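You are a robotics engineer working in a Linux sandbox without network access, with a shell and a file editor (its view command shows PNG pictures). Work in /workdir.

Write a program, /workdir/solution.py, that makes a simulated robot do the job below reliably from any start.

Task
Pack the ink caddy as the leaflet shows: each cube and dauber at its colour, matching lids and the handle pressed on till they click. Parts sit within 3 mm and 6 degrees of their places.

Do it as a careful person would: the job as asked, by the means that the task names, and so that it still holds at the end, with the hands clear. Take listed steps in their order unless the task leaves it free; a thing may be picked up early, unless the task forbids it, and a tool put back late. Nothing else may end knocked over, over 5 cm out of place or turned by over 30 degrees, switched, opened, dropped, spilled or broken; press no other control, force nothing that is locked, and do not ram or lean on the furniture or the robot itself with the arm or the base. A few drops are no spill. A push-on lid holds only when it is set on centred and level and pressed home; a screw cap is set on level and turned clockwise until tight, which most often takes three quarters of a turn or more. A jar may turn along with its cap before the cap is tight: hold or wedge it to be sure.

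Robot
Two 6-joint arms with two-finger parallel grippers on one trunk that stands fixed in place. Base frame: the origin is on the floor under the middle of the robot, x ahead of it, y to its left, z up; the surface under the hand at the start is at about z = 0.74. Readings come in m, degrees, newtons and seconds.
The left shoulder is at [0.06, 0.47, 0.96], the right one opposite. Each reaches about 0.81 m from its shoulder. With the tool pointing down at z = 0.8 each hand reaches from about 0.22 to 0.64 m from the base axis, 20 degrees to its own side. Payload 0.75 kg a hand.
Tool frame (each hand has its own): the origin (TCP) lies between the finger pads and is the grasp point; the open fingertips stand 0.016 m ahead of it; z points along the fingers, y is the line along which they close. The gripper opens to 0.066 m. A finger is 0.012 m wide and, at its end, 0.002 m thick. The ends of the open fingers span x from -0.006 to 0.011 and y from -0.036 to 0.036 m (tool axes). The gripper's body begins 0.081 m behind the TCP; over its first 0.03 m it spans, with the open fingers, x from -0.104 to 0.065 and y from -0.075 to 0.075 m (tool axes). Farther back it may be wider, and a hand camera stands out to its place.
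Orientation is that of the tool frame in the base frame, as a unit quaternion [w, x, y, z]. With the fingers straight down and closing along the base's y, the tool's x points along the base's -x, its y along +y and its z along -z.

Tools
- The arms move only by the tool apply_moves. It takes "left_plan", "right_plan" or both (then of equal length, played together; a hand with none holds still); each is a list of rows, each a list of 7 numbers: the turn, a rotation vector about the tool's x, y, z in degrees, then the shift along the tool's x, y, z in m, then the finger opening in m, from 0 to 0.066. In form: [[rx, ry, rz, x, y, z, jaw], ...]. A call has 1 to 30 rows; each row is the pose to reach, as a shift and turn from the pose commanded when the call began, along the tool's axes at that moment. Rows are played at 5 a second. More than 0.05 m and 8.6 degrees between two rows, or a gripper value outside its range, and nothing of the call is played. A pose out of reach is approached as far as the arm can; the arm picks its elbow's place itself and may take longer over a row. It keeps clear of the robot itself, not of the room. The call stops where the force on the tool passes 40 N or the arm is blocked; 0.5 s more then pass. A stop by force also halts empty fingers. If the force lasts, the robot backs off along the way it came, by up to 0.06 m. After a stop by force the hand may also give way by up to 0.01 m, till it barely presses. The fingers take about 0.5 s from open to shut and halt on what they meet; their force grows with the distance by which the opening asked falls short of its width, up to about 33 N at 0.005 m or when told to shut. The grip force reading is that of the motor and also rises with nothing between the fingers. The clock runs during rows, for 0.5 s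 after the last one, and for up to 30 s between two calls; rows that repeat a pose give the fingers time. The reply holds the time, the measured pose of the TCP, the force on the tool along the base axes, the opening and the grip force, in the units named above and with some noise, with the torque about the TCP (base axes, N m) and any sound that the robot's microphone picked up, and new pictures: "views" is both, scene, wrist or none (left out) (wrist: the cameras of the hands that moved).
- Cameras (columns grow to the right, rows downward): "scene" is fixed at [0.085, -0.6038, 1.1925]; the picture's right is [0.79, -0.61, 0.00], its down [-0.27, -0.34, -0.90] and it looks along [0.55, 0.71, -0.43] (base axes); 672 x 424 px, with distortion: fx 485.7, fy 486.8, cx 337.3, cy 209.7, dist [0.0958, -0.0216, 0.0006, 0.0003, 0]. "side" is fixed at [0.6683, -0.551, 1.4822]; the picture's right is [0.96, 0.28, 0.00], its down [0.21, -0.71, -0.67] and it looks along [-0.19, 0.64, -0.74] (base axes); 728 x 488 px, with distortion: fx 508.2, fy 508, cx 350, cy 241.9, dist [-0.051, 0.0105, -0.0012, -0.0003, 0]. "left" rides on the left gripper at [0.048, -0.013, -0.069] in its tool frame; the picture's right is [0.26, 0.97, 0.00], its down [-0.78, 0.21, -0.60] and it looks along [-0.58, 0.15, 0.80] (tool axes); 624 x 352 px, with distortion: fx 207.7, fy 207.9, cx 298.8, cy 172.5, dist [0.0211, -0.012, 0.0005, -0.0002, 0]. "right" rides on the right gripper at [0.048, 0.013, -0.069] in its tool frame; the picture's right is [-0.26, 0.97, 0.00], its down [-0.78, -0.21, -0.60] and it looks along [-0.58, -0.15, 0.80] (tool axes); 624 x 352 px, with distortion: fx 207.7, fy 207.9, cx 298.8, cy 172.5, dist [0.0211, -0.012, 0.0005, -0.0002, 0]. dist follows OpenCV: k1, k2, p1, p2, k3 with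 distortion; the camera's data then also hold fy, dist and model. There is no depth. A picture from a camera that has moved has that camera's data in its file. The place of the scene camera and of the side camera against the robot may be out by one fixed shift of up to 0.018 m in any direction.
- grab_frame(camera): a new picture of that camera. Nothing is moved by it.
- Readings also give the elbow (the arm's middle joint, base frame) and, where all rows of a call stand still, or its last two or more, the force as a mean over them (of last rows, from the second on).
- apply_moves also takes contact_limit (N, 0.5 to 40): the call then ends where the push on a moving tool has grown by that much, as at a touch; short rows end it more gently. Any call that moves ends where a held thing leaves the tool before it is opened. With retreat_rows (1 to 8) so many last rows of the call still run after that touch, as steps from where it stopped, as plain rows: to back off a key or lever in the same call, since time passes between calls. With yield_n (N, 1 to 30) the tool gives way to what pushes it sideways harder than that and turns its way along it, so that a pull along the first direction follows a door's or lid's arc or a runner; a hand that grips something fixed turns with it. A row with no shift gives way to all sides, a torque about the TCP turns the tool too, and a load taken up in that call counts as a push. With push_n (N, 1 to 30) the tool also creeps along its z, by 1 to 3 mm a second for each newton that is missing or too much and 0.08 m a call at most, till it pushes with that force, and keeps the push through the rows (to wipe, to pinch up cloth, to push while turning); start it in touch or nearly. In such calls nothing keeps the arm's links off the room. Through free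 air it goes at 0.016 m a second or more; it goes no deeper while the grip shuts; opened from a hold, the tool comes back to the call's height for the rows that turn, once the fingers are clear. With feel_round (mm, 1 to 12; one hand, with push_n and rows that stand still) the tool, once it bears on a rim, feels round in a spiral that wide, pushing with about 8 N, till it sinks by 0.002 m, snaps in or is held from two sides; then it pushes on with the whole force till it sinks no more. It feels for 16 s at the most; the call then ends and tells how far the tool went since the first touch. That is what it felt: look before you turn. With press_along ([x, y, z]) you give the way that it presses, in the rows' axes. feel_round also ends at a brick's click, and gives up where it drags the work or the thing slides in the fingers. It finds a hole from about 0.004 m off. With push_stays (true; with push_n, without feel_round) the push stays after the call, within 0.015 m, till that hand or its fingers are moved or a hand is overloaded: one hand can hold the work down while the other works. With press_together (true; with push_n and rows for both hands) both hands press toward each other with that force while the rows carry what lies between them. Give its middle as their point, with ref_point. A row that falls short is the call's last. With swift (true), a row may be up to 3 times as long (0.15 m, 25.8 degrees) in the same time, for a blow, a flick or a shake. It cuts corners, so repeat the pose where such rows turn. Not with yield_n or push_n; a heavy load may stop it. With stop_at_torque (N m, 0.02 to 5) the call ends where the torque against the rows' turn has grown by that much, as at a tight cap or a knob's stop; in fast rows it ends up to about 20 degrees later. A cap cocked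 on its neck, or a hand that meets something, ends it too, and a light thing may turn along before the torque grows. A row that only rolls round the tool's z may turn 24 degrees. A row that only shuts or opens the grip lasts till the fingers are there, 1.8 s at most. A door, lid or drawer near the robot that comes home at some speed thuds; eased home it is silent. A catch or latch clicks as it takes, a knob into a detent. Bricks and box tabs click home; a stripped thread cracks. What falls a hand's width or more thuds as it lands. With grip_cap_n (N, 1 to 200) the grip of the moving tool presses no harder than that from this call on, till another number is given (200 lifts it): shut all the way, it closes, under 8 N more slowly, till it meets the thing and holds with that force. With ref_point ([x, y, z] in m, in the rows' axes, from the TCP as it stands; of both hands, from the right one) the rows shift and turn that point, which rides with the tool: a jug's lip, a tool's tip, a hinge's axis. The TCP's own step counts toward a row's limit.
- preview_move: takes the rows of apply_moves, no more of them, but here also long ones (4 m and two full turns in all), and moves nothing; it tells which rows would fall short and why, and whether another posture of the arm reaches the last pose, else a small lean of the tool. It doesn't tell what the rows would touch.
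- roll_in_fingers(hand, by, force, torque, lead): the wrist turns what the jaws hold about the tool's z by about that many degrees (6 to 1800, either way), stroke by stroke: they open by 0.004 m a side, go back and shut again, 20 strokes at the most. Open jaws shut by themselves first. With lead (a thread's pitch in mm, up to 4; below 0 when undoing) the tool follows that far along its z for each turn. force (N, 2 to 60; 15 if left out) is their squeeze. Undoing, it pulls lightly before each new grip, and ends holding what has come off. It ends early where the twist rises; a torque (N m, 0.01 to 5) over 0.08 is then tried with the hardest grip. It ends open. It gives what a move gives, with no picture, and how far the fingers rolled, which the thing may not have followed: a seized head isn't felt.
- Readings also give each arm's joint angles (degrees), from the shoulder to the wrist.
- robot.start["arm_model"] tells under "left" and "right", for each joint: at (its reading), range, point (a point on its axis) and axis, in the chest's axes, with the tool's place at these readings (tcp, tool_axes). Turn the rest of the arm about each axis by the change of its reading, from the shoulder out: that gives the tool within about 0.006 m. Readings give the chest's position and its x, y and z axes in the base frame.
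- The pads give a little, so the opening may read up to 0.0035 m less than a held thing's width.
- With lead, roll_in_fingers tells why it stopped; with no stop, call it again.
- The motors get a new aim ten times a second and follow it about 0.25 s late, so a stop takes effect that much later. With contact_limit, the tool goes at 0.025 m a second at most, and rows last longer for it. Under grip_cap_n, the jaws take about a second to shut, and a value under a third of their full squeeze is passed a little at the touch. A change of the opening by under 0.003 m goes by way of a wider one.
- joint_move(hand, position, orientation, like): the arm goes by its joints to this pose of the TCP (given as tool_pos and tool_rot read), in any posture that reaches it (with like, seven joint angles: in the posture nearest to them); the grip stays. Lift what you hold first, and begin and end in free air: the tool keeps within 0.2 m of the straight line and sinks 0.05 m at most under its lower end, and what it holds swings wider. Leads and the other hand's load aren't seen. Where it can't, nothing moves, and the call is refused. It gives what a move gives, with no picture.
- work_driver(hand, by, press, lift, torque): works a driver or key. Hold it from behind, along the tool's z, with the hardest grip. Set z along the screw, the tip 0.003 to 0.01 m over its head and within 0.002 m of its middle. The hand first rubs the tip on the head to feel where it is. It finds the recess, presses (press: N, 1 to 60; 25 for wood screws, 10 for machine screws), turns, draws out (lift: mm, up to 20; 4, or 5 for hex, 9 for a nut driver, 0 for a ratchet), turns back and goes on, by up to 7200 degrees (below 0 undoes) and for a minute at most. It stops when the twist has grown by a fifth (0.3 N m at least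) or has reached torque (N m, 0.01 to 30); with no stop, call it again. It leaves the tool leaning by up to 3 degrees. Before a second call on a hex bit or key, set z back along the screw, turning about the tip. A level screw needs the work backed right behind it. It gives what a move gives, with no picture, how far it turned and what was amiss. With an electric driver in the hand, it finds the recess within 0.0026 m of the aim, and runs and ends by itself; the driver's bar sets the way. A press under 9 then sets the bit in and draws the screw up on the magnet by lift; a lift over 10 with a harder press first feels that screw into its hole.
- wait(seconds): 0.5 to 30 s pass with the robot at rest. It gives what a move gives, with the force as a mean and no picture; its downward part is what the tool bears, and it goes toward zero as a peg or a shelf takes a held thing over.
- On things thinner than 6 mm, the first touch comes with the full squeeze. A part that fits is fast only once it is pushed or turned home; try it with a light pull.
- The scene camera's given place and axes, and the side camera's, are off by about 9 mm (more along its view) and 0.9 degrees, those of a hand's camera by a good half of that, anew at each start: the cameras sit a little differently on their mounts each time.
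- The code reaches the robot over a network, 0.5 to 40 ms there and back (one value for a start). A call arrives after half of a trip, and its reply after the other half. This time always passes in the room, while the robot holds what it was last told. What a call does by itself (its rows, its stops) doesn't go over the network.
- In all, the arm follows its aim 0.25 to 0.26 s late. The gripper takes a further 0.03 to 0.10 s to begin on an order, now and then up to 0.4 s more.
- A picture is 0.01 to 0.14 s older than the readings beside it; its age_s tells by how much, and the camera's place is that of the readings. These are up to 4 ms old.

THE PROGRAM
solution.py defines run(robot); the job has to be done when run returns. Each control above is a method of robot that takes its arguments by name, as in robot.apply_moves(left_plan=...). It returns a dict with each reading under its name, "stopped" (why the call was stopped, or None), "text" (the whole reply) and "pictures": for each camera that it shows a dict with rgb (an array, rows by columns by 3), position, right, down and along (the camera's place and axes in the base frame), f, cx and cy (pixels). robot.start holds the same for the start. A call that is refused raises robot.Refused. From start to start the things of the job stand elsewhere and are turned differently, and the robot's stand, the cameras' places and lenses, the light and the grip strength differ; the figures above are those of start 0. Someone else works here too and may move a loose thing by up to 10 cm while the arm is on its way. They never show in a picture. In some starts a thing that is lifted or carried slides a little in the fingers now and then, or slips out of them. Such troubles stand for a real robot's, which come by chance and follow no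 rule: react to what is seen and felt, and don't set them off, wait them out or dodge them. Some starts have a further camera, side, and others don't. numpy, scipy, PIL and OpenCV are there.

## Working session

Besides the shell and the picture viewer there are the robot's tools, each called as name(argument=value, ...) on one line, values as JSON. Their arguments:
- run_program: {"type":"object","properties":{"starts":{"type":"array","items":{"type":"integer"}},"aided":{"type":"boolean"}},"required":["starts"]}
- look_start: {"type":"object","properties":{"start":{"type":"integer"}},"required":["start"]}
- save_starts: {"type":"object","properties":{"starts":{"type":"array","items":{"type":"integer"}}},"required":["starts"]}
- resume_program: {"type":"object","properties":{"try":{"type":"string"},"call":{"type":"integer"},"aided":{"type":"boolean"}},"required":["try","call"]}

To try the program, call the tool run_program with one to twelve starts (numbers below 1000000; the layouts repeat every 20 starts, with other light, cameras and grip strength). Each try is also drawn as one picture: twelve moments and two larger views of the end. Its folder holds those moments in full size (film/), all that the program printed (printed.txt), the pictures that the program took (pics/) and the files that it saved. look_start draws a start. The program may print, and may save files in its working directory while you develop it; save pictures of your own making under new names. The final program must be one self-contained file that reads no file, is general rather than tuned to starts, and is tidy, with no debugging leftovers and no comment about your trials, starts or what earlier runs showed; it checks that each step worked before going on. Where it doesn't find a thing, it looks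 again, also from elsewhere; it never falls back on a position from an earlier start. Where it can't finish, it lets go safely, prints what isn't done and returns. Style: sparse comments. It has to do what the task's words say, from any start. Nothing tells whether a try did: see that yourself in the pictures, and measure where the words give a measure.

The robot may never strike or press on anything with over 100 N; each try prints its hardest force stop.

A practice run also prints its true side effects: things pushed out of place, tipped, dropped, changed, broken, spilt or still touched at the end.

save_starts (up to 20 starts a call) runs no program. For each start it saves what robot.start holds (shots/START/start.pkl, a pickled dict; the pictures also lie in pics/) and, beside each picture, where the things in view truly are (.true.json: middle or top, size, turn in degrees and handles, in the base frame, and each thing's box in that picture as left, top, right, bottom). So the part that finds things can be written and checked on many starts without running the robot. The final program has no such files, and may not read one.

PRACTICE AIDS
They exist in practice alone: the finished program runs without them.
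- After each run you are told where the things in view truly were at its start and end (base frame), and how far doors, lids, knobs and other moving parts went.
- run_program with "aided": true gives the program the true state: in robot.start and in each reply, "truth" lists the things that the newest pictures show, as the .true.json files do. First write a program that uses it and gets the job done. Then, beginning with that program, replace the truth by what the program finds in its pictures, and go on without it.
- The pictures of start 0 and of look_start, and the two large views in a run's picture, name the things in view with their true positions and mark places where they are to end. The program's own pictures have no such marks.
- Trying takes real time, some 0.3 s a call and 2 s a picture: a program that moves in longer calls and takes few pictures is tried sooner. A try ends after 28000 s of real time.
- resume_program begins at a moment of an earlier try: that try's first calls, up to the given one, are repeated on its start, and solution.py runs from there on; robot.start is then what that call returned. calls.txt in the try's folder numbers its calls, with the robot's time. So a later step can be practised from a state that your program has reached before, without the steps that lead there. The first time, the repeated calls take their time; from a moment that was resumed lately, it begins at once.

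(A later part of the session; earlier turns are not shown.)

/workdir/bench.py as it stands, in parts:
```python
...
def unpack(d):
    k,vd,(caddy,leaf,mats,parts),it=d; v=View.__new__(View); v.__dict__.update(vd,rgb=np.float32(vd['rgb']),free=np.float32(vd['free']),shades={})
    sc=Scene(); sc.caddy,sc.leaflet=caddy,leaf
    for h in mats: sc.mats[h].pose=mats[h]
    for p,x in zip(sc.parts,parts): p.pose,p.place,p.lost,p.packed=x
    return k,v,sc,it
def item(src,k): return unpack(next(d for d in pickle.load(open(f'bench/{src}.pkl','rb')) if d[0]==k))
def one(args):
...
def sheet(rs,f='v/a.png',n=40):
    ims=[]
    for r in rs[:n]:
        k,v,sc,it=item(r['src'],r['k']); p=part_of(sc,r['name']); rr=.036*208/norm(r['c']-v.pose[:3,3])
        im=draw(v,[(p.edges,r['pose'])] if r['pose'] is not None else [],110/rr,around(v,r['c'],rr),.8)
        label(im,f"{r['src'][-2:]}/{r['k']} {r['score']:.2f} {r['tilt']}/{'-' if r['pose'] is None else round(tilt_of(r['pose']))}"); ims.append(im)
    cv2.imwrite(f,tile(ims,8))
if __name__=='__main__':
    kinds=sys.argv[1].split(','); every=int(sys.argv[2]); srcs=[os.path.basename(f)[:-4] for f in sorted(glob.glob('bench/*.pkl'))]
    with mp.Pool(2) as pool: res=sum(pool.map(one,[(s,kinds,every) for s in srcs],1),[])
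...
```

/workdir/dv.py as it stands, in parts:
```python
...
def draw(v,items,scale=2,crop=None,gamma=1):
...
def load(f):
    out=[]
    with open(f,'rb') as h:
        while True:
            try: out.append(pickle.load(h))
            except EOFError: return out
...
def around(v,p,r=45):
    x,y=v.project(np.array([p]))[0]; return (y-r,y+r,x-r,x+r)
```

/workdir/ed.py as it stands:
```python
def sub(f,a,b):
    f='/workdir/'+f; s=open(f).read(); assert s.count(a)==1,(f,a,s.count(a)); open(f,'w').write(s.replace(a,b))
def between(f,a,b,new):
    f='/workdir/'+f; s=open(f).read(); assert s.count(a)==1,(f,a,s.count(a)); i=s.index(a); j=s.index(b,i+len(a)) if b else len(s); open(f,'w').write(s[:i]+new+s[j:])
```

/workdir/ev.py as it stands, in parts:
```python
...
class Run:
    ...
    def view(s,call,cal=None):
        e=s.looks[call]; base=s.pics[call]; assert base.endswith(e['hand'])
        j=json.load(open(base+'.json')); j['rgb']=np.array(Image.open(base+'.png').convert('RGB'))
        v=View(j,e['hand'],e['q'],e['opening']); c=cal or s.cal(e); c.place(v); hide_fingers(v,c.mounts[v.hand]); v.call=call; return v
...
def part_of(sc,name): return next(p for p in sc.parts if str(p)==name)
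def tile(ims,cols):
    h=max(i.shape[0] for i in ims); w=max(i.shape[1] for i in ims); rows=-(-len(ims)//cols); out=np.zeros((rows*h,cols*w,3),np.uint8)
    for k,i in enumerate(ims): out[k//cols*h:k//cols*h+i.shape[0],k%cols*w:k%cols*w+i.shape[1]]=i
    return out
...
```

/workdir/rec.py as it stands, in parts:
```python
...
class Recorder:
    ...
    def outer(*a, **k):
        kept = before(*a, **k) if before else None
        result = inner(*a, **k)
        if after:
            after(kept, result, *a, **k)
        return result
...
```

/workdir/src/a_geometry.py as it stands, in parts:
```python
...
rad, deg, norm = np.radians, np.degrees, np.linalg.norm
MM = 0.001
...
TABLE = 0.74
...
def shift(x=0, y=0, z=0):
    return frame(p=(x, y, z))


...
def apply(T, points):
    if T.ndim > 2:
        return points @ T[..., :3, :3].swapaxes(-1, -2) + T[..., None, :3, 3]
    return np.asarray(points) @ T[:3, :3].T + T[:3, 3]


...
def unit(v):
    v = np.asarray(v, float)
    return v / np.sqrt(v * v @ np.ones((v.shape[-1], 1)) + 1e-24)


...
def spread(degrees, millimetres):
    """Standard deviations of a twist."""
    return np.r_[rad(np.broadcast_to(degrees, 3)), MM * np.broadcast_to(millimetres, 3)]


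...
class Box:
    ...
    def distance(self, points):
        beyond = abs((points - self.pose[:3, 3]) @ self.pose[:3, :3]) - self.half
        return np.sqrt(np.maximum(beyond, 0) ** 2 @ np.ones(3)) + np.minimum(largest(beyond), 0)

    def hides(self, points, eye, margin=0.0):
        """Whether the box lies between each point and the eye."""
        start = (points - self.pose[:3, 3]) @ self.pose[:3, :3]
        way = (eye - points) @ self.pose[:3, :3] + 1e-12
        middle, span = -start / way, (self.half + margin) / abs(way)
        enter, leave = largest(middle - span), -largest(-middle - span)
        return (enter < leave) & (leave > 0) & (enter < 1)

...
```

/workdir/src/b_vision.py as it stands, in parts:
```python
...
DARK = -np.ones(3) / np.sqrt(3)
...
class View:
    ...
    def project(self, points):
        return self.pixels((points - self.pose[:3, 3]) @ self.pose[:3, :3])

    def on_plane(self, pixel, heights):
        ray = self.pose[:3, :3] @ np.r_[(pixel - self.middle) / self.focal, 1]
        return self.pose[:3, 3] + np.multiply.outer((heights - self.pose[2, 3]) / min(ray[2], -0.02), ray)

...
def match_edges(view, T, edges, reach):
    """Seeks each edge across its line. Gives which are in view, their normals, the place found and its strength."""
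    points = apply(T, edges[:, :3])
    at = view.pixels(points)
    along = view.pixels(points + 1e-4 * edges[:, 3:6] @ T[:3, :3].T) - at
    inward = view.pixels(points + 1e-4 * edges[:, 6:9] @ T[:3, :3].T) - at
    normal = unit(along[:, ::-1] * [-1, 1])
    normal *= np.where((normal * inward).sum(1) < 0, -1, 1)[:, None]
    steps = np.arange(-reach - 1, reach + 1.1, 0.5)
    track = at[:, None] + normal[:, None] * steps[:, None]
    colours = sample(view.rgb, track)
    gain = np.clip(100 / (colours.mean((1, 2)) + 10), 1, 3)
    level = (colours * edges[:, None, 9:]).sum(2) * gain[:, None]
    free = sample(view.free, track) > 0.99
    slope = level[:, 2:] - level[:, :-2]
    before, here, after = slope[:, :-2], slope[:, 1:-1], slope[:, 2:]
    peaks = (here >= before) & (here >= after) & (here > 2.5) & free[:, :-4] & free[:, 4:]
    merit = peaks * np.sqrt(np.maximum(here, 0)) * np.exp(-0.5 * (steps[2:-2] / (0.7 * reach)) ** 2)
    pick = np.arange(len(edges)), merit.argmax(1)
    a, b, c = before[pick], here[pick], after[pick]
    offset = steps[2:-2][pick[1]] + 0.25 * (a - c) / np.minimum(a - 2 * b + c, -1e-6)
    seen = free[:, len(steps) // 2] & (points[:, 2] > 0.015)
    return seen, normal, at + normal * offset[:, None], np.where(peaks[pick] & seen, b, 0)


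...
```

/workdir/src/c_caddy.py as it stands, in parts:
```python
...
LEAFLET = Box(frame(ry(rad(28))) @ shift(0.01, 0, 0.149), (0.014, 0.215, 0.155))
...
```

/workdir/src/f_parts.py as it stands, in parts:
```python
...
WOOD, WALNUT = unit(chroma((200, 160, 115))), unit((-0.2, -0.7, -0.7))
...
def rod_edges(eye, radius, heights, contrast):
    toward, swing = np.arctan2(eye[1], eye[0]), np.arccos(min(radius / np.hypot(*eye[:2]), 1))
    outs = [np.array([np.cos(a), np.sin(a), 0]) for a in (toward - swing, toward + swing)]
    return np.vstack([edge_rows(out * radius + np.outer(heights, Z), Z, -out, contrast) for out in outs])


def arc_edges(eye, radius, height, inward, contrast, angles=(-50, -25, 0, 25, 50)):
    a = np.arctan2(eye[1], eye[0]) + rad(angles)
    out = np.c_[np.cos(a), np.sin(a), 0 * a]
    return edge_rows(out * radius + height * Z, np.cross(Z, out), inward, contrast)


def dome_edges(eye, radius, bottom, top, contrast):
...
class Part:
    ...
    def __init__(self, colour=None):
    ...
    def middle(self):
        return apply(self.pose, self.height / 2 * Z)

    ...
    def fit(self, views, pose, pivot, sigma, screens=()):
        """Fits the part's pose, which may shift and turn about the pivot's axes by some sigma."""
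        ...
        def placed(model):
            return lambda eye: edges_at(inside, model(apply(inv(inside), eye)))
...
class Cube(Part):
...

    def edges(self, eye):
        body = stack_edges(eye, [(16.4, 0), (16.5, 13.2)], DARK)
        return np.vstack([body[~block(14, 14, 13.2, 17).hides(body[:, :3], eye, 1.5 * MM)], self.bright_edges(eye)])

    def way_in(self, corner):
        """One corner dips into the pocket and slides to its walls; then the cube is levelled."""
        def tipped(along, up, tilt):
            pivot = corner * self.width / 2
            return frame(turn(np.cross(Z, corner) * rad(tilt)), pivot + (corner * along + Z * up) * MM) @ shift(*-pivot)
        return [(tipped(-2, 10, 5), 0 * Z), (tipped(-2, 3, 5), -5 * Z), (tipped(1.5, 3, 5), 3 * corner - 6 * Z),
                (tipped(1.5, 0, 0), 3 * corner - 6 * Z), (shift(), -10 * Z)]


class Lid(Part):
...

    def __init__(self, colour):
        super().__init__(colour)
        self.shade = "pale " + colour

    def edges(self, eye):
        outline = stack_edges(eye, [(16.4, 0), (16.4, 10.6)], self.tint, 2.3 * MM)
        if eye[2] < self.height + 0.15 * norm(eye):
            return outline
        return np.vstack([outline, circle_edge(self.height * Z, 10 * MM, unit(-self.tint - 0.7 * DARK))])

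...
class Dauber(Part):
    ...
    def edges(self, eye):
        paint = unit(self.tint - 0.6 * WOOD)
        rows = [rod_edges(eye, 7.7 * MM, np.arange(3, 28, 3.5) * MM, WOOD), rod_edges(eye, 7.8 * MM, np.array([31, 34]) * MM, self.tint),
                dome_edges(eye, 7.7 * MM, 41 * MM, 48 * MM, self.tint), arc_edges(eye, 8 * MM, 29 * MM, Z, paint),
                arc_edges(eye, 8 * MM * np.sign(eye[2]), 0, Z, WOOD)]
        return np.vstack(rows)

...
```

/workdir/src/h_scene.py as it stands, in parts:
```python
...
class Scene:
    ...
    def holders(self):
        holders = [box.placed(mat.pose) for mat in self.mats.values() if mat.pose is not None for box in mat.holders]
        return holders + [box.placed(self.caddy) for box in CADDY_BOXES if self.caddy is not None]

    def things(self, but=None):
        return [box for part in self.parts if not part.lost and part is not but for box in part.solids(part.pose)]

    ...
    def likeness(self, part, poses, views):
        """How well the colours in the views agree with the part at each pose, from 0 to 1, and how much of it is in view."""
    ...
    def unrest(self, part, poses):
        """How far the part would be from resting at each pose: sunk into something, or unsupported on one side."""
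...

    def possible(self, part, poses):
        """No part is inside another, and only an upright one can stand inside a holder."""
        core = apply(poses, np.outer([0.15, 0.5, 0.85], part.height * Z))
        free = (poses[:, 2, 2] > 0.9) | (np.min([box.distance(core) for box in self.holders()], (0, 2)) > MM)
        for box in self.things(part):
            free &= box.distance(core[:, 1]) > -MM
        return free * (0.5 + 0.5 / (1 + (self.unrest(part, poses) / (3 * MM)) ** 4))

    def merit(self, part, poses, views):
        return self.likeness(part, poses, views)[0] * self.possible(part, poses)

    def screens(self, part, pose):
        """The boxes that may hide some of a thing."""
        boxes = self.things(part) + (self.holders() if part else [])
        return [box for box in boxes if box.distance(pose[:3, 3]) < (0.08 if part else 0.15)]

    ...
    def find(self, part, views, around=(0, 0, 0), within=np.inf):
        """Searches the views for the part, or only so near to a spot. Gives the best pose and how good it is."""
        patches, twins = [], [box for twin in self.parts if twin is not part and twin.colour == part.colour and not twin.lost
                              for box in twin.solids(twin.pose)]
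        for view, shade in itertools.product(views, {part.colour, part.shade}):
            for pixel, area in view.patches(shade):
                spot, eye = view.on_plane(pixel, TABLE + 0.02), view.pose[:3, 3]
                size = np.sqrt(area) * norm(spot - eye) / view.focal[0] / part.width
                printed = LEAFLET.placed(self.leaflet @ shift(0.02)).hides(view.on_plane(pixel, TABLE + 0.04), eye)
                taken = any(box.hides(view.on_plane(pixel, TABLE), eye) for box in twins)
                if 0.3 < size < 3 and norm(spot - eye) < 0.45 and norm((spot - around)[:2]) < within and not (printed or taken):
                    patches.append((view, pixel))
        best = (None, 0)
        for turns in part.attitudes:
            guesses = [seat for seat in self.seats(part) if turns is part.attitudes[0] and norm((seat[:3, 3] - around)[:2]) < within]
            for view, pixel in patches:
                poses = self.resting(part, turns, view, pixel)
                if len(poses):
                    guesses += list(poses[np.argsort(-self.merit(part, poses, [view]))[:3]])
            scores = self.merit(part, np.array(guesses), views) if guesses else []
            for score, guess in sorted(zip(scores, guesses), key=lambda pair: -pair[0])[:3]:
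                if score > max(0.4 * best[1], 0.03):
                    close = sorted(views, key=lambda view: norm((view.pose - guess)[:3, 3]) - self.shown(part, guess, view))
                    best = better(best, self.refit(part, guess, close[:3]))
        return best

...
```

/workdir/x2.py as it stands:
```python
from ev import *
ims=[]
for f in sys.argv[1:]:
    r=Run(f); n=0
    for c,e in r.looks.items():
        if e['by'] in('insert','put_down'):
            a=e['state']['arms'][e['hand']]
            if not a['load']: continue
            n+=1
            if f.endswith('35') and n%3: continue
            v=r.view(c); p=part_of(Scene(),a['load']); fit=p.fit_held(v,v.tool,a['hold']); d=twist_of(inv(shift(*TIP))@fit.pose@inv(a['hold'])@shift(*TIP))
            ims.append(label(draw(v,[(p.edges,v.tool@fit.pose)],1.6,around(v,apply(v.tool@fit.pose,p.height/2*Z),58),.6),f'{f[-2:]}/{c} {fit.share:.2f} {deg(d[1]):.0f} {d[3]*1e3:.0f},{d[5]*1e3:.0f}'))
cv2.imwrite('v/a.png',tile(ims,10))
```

View /workdir/v/a.png

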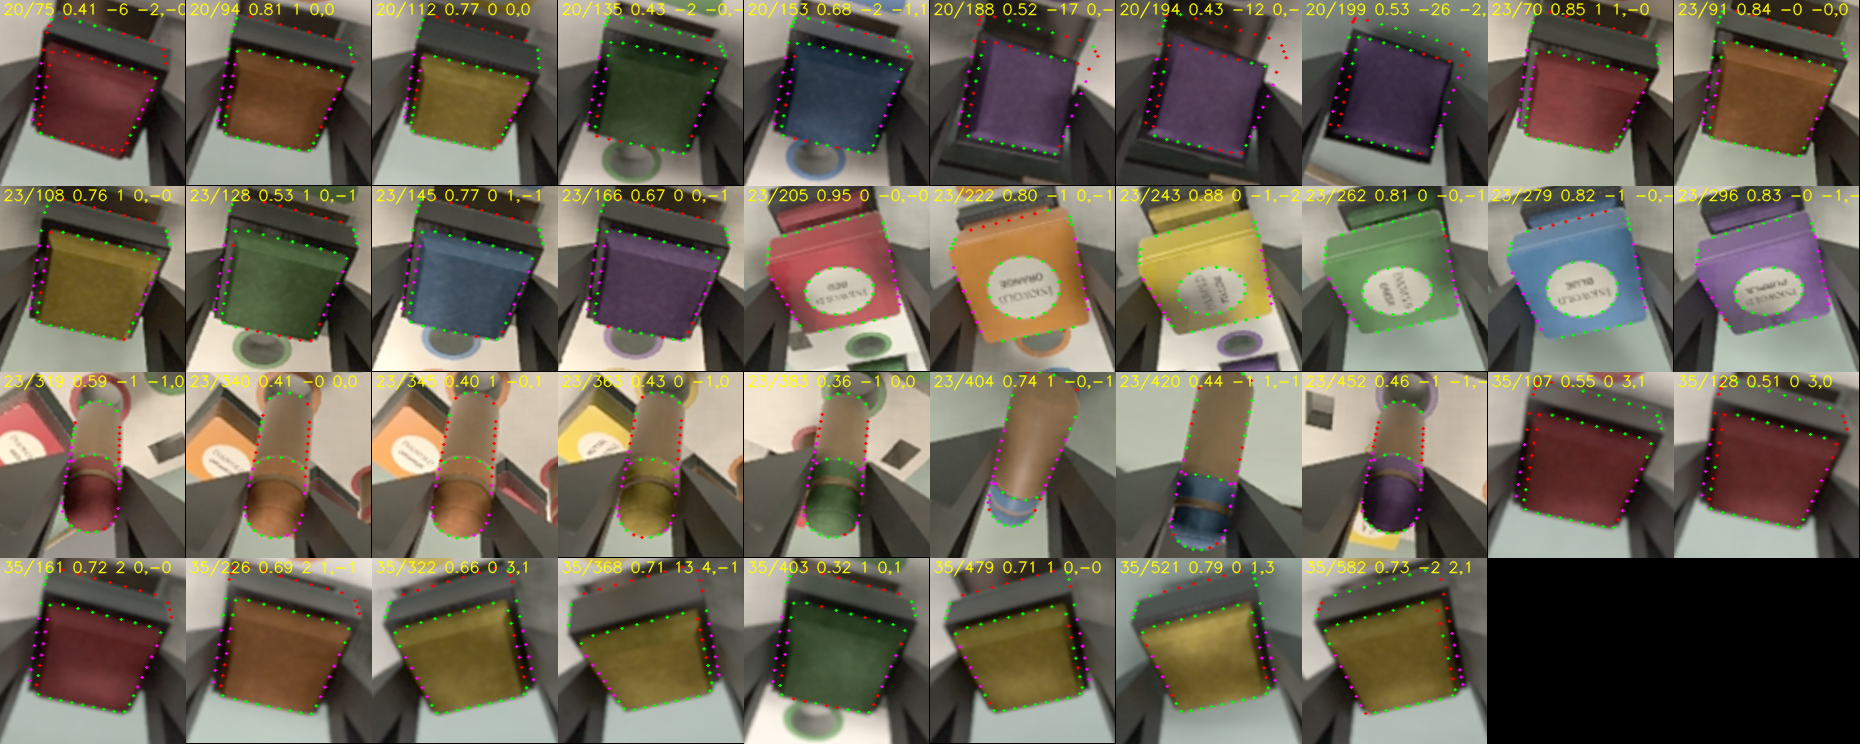

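```bash
cd /workdir; python - <<'EOF'
from ed import *
sub('src/b_vision.py','''    gain = np.clip(100 / (colours.mean((1, 2)) + 10), 1, 3)
    level = (colours * edges[:, None, 9:]).sum(2) * gain[:, None]''','''    outer, inner = colours[:, :3].mean(1) + 20, colours[:, -3:].mean((1, 2))
    gain = np.clip(110 / (inner + 10), 1, 3)[:, None] * outer.mean(1, keepdims=True) / outer
    level = (colours * (gain * edges[:, 9:])[:, None]).sum(2)''')
between('src/f_parts.py','''    def __init__(self, colour):
        super().__init__(colour)
        self.tint = unit''','    def edges','')
EOF
export OMP_NUM_THREADS=1; python x2.py 022_start20 022_start23 022_start35; cp v/a.png v/b.png;  python bench.py cube,lid,dauber 2 2>/dev/null
```

```text
('cube', False, False) 43 good 42 weak 0 WRONG 1 none 0 score [0.69 0.79] [ 0.33  0.   -0.8 ] tilt err 0.1+-0.1 0.94s
('cube', False, True) 45 good 45 weak 0 WRONG 0 none 0 score [0.7  0.84] [-0.57  0.38 -0.47] tilt err 0.1+-0.3 0.91s
('cube', True, False) 17 good 17 weak 0 WRONG 0 none 0 score [0.59 0.7 ] [ 0.31  0.33 -1.04] tilt err -0.8+-1.9 0.85s
('cube', True, True) 8 good 8 weak 0 WRONG 0 none 0 score [0.56 0.64] [-0.76  1.16 -0.5 ] tilt err -2.0+-3.1 0.84s
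('dauber', False, False) 79 good 78 weak 0 WRONG 1 none 0 score [0.38 0.55] [ 0.31 -0.09 -0.55] tilt err 0.0+-0.0 0.62s
('dauber', False, True) 10 good 10 weak 0 WRONG 0 none 0 score [0.35 0.43] [-0.53  0.7  -1.14] tilt err 0.1+-0.0 0.42s
('dauber', True, False) 25 good 25 weak 0 WRONG 0 none 0 score [0.58 0.68] [ 0.76 -0.06 -0.77] tilt err 0.5+-1.3 0.54s
('dauber', True, True) 1 good 1 weak 0 WRONG 0 none 0 score [0.81 0.81] [ 1.05 -0.41 -1.16] tilt err 0.0+-0.0 0.56s
('lid', False, False) 23 good 22 weak 0 WRONG 1 none 0 score [0.66 0.78] [ 0.25  0.84 -0.58] tilt err 0.0+-0.0 0.92s
('lid', False, True) 4 good 4 weak 0 WRONG 0 none 0 score [0.9  0.96] [-0.61  1.85 -0.95] tilt err 0.0+-0.0 0.92s
('lid', True, False) 11 good 11 weak 0 WRONG 0 none 0 score [0.7  0.78] [ 0.11 -0.03 -1.14] tilt err 0.1+-1.1 0.75s
('lid', True, True) 2 good 2 weak 0 WRONG 0 none 0 score [0.73 0.77] [-2.2   2.26 -2.09] tilt err 2.6+-1.8 0.68s
```

View /workdir/v/b.png

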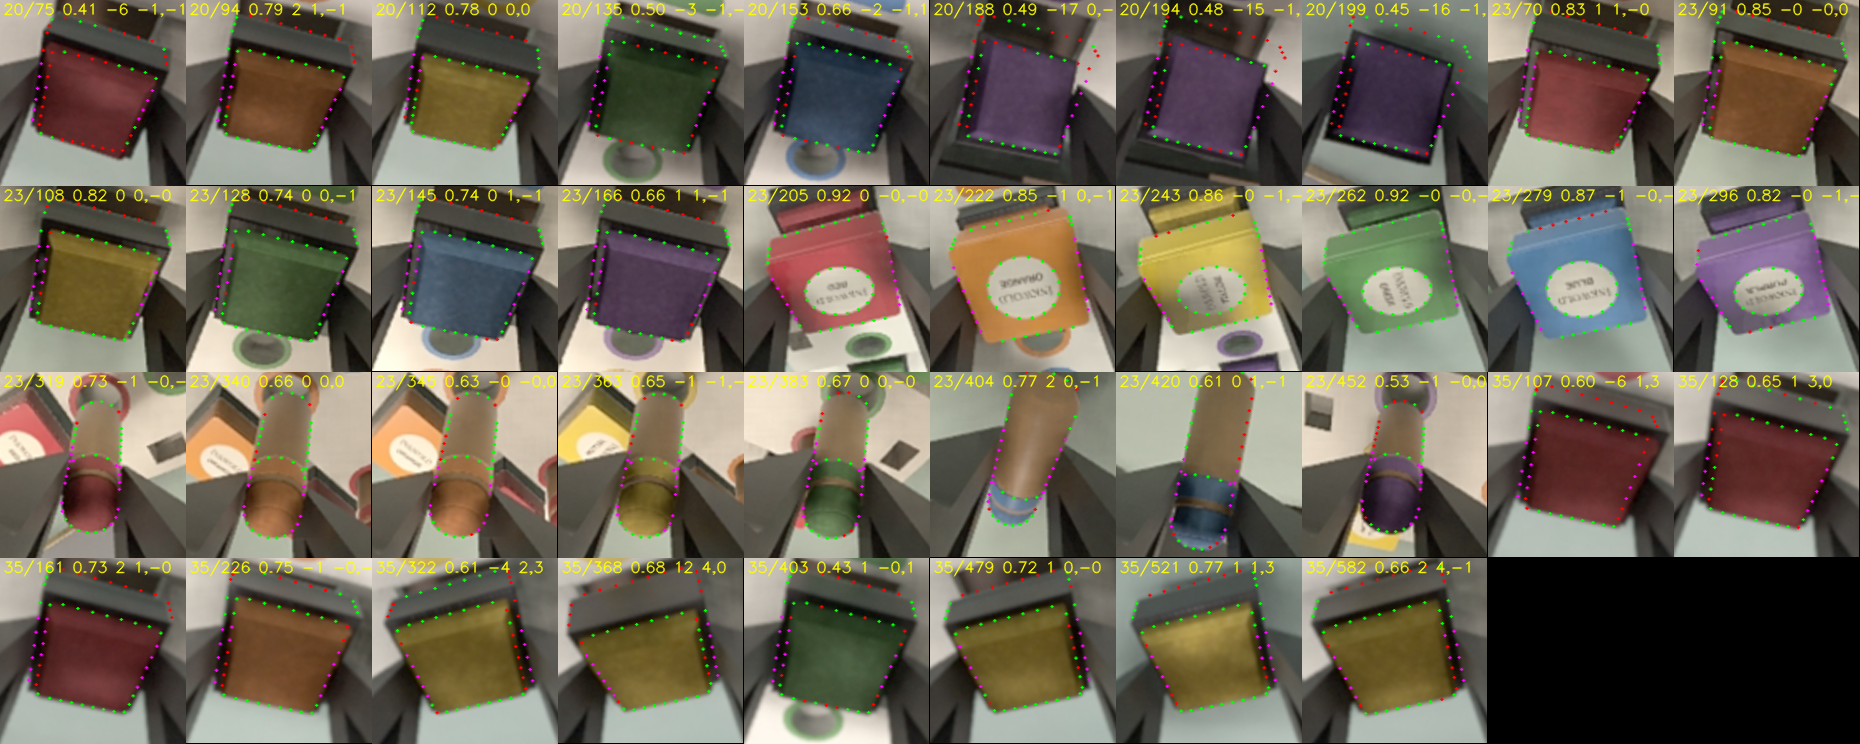

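```bash
cd /workdir; cat > x3.py <<'EOF'
from bench import *
def neg(src):
    out=[]
    for n,d in enumerate(pickle.load(open(f'bench/{src}.pkl','rb'))):
        if n%3: continue
        k,v,sc,it=unpack(d)
        for p in sc.parts[:-1]:
            if p.lost or p.packed: continue
            px=v.project(p.middle[None])[0]
            if -60<px[0]<690 and -60<px[1]<410 and norm(p.middle-v.pose[:3,3])<.55: continue
            pose,s=sc.find(p,[v])
            if s>.05: out.append(dict(src=src,k=k,name=str(p),c=apply(pose,p.height/2*Z),tilt=0,pose=pose,score=s))
    return out
srcs=[os.path.basename(f)[:-4] for f in sorted(glob.glob('bench/*.pkl'))]
with mp.Pool(2) as pool: res=sum(pool.map(neg,srcs,1),[])
res.sort(key=lambda r:-r['score']); print([(r['name'],round(float(r['score']),2)) for r in res[:24]]); sheet(res,n=24)
EOF
export OMP_NUM_THREADS=1; time python x3.py
```

```text
[('blue lid', 0.56), ('orange lid', 0.54), ('blue lid', 0.5), ('blue lid', 0.5), ('purple lid', 0.44), ('purple cube', 0.41), ('orange lid', 0.4), ('orange lid', 0.39), ('orange lid', 0.38), ('blue cube', 0.38), ('blue dauber', 0.38), ('orange lid', 0.36), ('orange lid', 0.36), ('orange lid', 0.35), ('purple cube', 0.35), ('orange lid', 0.35), ('orange cube', 0.34), ('yellow dauber', 0.34), ('orange lid', 0.33), ('purple dauber', 0.33), ('blue dauber', 0.32), ('blue dauber', 0.32), ('purple dauber', 0.32), ('blue lid', 0.31)]
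real	2m24.374s
user	4m34.766s
sys	0m1.635s
```

View /workdir/v/a.png

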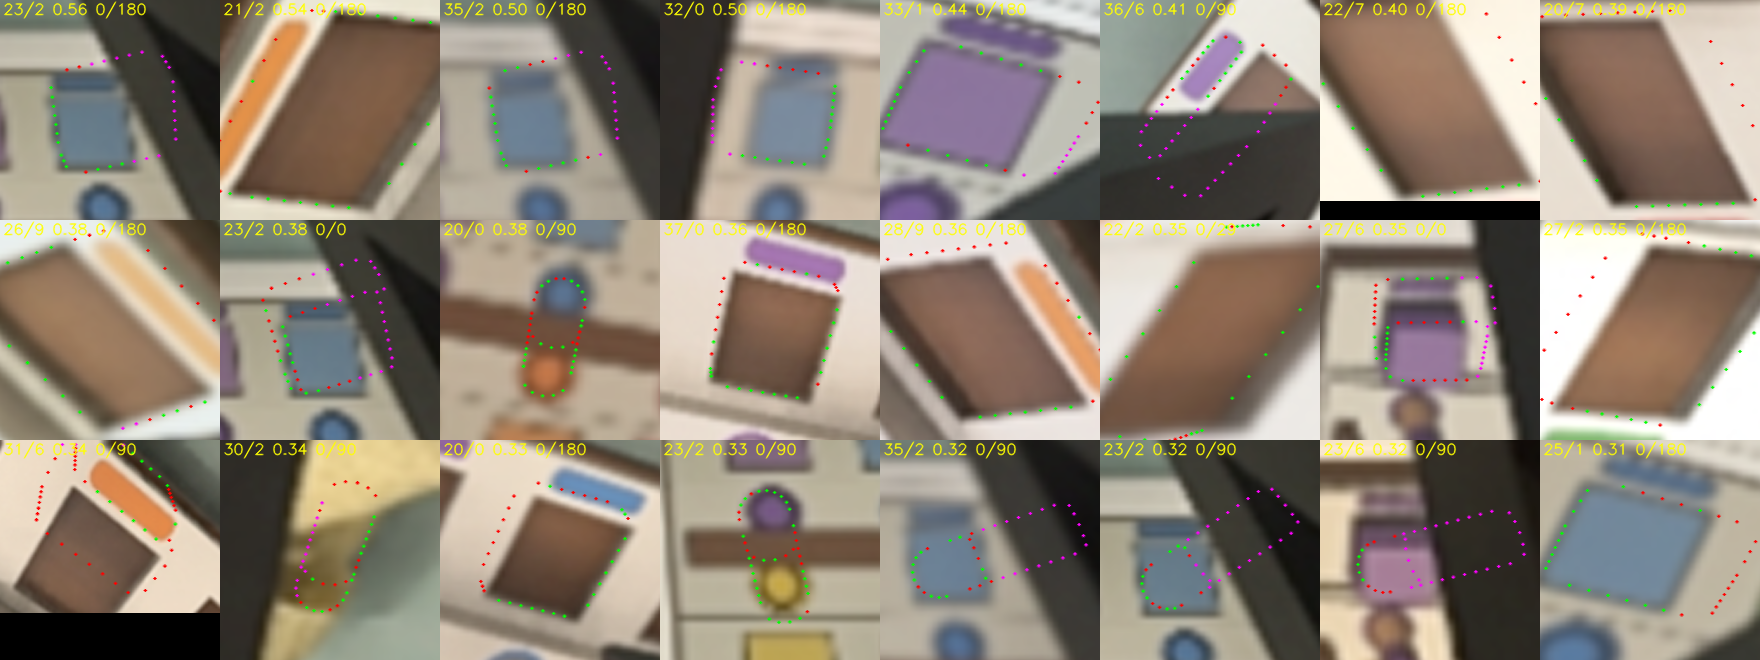

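```bash
cd /workdir; cat > x1.py <<'EOF'
from bench import *
res=[r for r in pickle.load(open('v/bench.pkl','rb')) if 'dauber' in r['name'] and r['ok']]
res.sort(key=lambda r:r['score']); ims=[]
for r in res[:36:3]:
    k,v,sc,it=item(r['src'],r['k']); p=part_of(sc,r['name']); T=r['pose']
    f=p.fit([v],T,T,spread(.1,.1),sc.screens(p,T)); parts=[]
    skin=p.skin
    for key in skin:
        p.skin={None:skin[None]} if key is None else skin; parts.append(sc.likeness(p,T[None],[v])[0][0])
    print(r['src'],k,r['name'],f"{r['score']:.2f} share {f.share:.2f} hid {f.hidden:.2f} lk",np.array(parts),sc.possible(p,T[None]))
    rr=.028*208/norm(r['c']-v.pose[:3,3]); ims.append(draw(v,[(p.edges,T)],150/rr,around(v,r['c']+.004*Z,rr),.8))
cv2.imwrite('v/a.png',tile(ims,6))
EOF
python x1.py
```

```text
21 7 green dauber 0.34 share 0.46 hid 0.00 lk [0.74 0.5 ] [1.]
022_start23 495 blue dauber 0.36 share 0.49 hid 0.00 lk [0.91 0.5 ] [1.]
31 7 purple dauber 0.37 share 0.45 hid 0.27 lk [0.86 0.64] [1.]
022_start23 428 blue dauber 0.38 share 0.53 hid 0.00 lk [0.9  0.53] [1.]
36 7 green dauber 0.39 share 0.49 hid 0.27 lk [0.76 0.66] [1.]
28 7 purple dauber 0.40 share 0.48 hid 0.27 lk [0.88 0.65] [1.]
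26 7 purple dauber 0.41 share 0.55 hid 0.00 lk [0.72 0.57] [1.]
20 8 blue dauber 0.41 share 0.52 hid 0.00 lk [0.77 0.61] [1.]
20 6 green dauber 0.44 share 0.75 hid 0.00 lk [0.85 0.83] [0.52]
22 9 yellow dauber 0.47 share 0.54 hid 0.00 lk [0.87 0.72] [1.]
33 9 purple dauber 0.48 share 0.60 hid 0.27 lk [0.7  0.64] [1.]
31 9 purple dauber 0.49 share 0.64 hid 0.27 lk [0.68 0.55] [1.]
```

View /workdir/v/a.png

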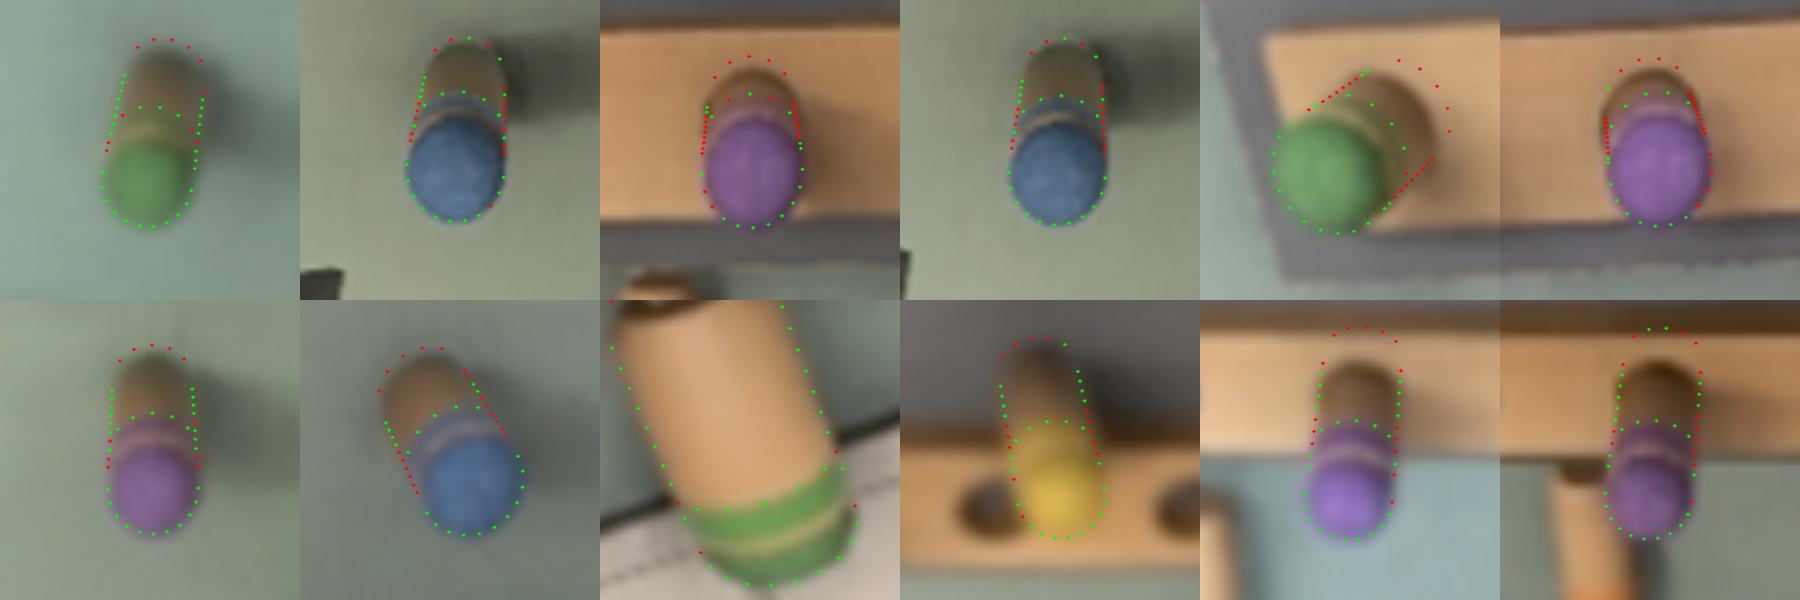

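```bash
cd /workdir; python - <<'EOF'
from ed import *
between('src/f_parts.py','''        paint = unit(self.tint''','    def way_in','''        endwise = abs(unit(eye - self.height / 2 * Z)[2])
        paint, wood = unit(self.tint - 0.6 * WOOD), unit(WOOD + 0.5 * endwise * DARK)
        body = np.linspace(3, 26, 1 + int(8 * np.sqrt(1 - endwise ** 2))) * MM
        return np.vstack([rod_edges(eye, 7.7 * MM, body, wood), rod_edges(eye, 7.8 * MM, [32 * MM], self.tint),
                          dome_edges(eye, 7.7 * MM, 41 * MM, 48 * MM, self.tint), arc_edges(eye, 7.8 * MM, 29 * MM, Z, paint),
                          arc_edges(eye, 7.5 * MM * np.sign(eye[2]), 0.5 * MM, Z, wood)])

''')
between('src/h_scene.py','    def possible(','    def merit','''    def possible(self, part, poses):
        """No part is inside another or behind the leaflet, only an upright one can be inside a holder, and most lie the right way up."""
        core, page = apply(poses, np.outer([0.15, 0.5, 0.85], part.height * Z)), LEAFLET.placed(self.leaflet)
        free = (poses[:, 2, 2] > 0.9) | (np.min([box.distance(core) for box in self.holders()], (0, 2)) > MM)
        free &= ~page.hides(core[:, 1] - 6 * MM * X, np.array([0, self.leaflet[1, 3], TABLE + 0.05]))
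        for box in self.things(part):
            free &= box.distance(core[:, 1]) > -MM
        usual = np.where(poses[:, 2, 2] > (-0.5 if part.round else 0.5), 1, 0.5)
        return free * usual * (0.5 + 0.5 / (1 + (self.unrest(part, poses) / (3 * MM)) ** 4))

''')
sub('src/h_scene.py','''        return self.likeness(part, poses, views)[0] * self.possible(part, poses)''','''        likeness, shown = self.likeness(part, poses, views)
        return likeness * np.minimum(shown / 0.8, 1) * self.possible(part, poses)''')
sub('src/h_scene.py','''                printed = LEAFLET.placed(self.leaflet @ shift(0.02)).hides(view.on_plane(pixel, TABLE + 0.04), eye)
''','''                printed = LEAFLET.placed(self.leaflet).hides(view.on_plane(pixel, TABLE + 0.06), eye)
''')
EOF
export OMP_NUM_THREADS=1; python bench.py dauber 2 2>/dev/null;  python x3.py
```

```text
('dauber', False, False) 82 good 81 weak 0 WRONG 1 none 0 score [0.49 0.62] [ 0.22 -0.06 -0.52] tilt err 0.0+-0.0 0.44s
('dauber', False, True) 10 good 10 weak 0 WRONG 0 none 0 score [0.53 0.56] [-0.7   0.79 -1.04] tilt err 0.1+-0.0 0.27s
('dauber', True, False) 25 good 25 weak 0 WRONG 0 none 0 score [0.49 0.68] [ 0.7  -0.01 -0.56] tilt err 0.5+-1.4 0.49s
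('dauber', True, True) 1 good 1 weak 0 WRONG 0 none 0 score [0.65 0.65] [ 0.35 -0.48 -1.  ] tilt err 0.0+-0.0 0.56s
[('orange lid', 0.38), ('orange lid', 0.36), ('yellow dauber', 0.35), ('orange lid', 0.35), ('orange lid', 0.33), ('yellow dauber', 0.32), ('yellow dauber', 0.31), ('yellow dauber', 0.31), ('orange lid', 0.3), ('orange lid', 0.29), ('orange lid', 0.29), ('yellow dauber', 0.29), ('blue dauber', 0.28), ('red dauber', 0.28), ('orange lid', 0.28), ('yellow dauber', 0.27), ('red dauber', 0.27), ('blue dauber', 0.27), ('yellow dauber', 0.27), ('orange lid', 0.26), ('blue cube', 0.26), ('red dauber', 0.26), ('blue dauber', 0.26), ('blue dauber', 0.25)]
```

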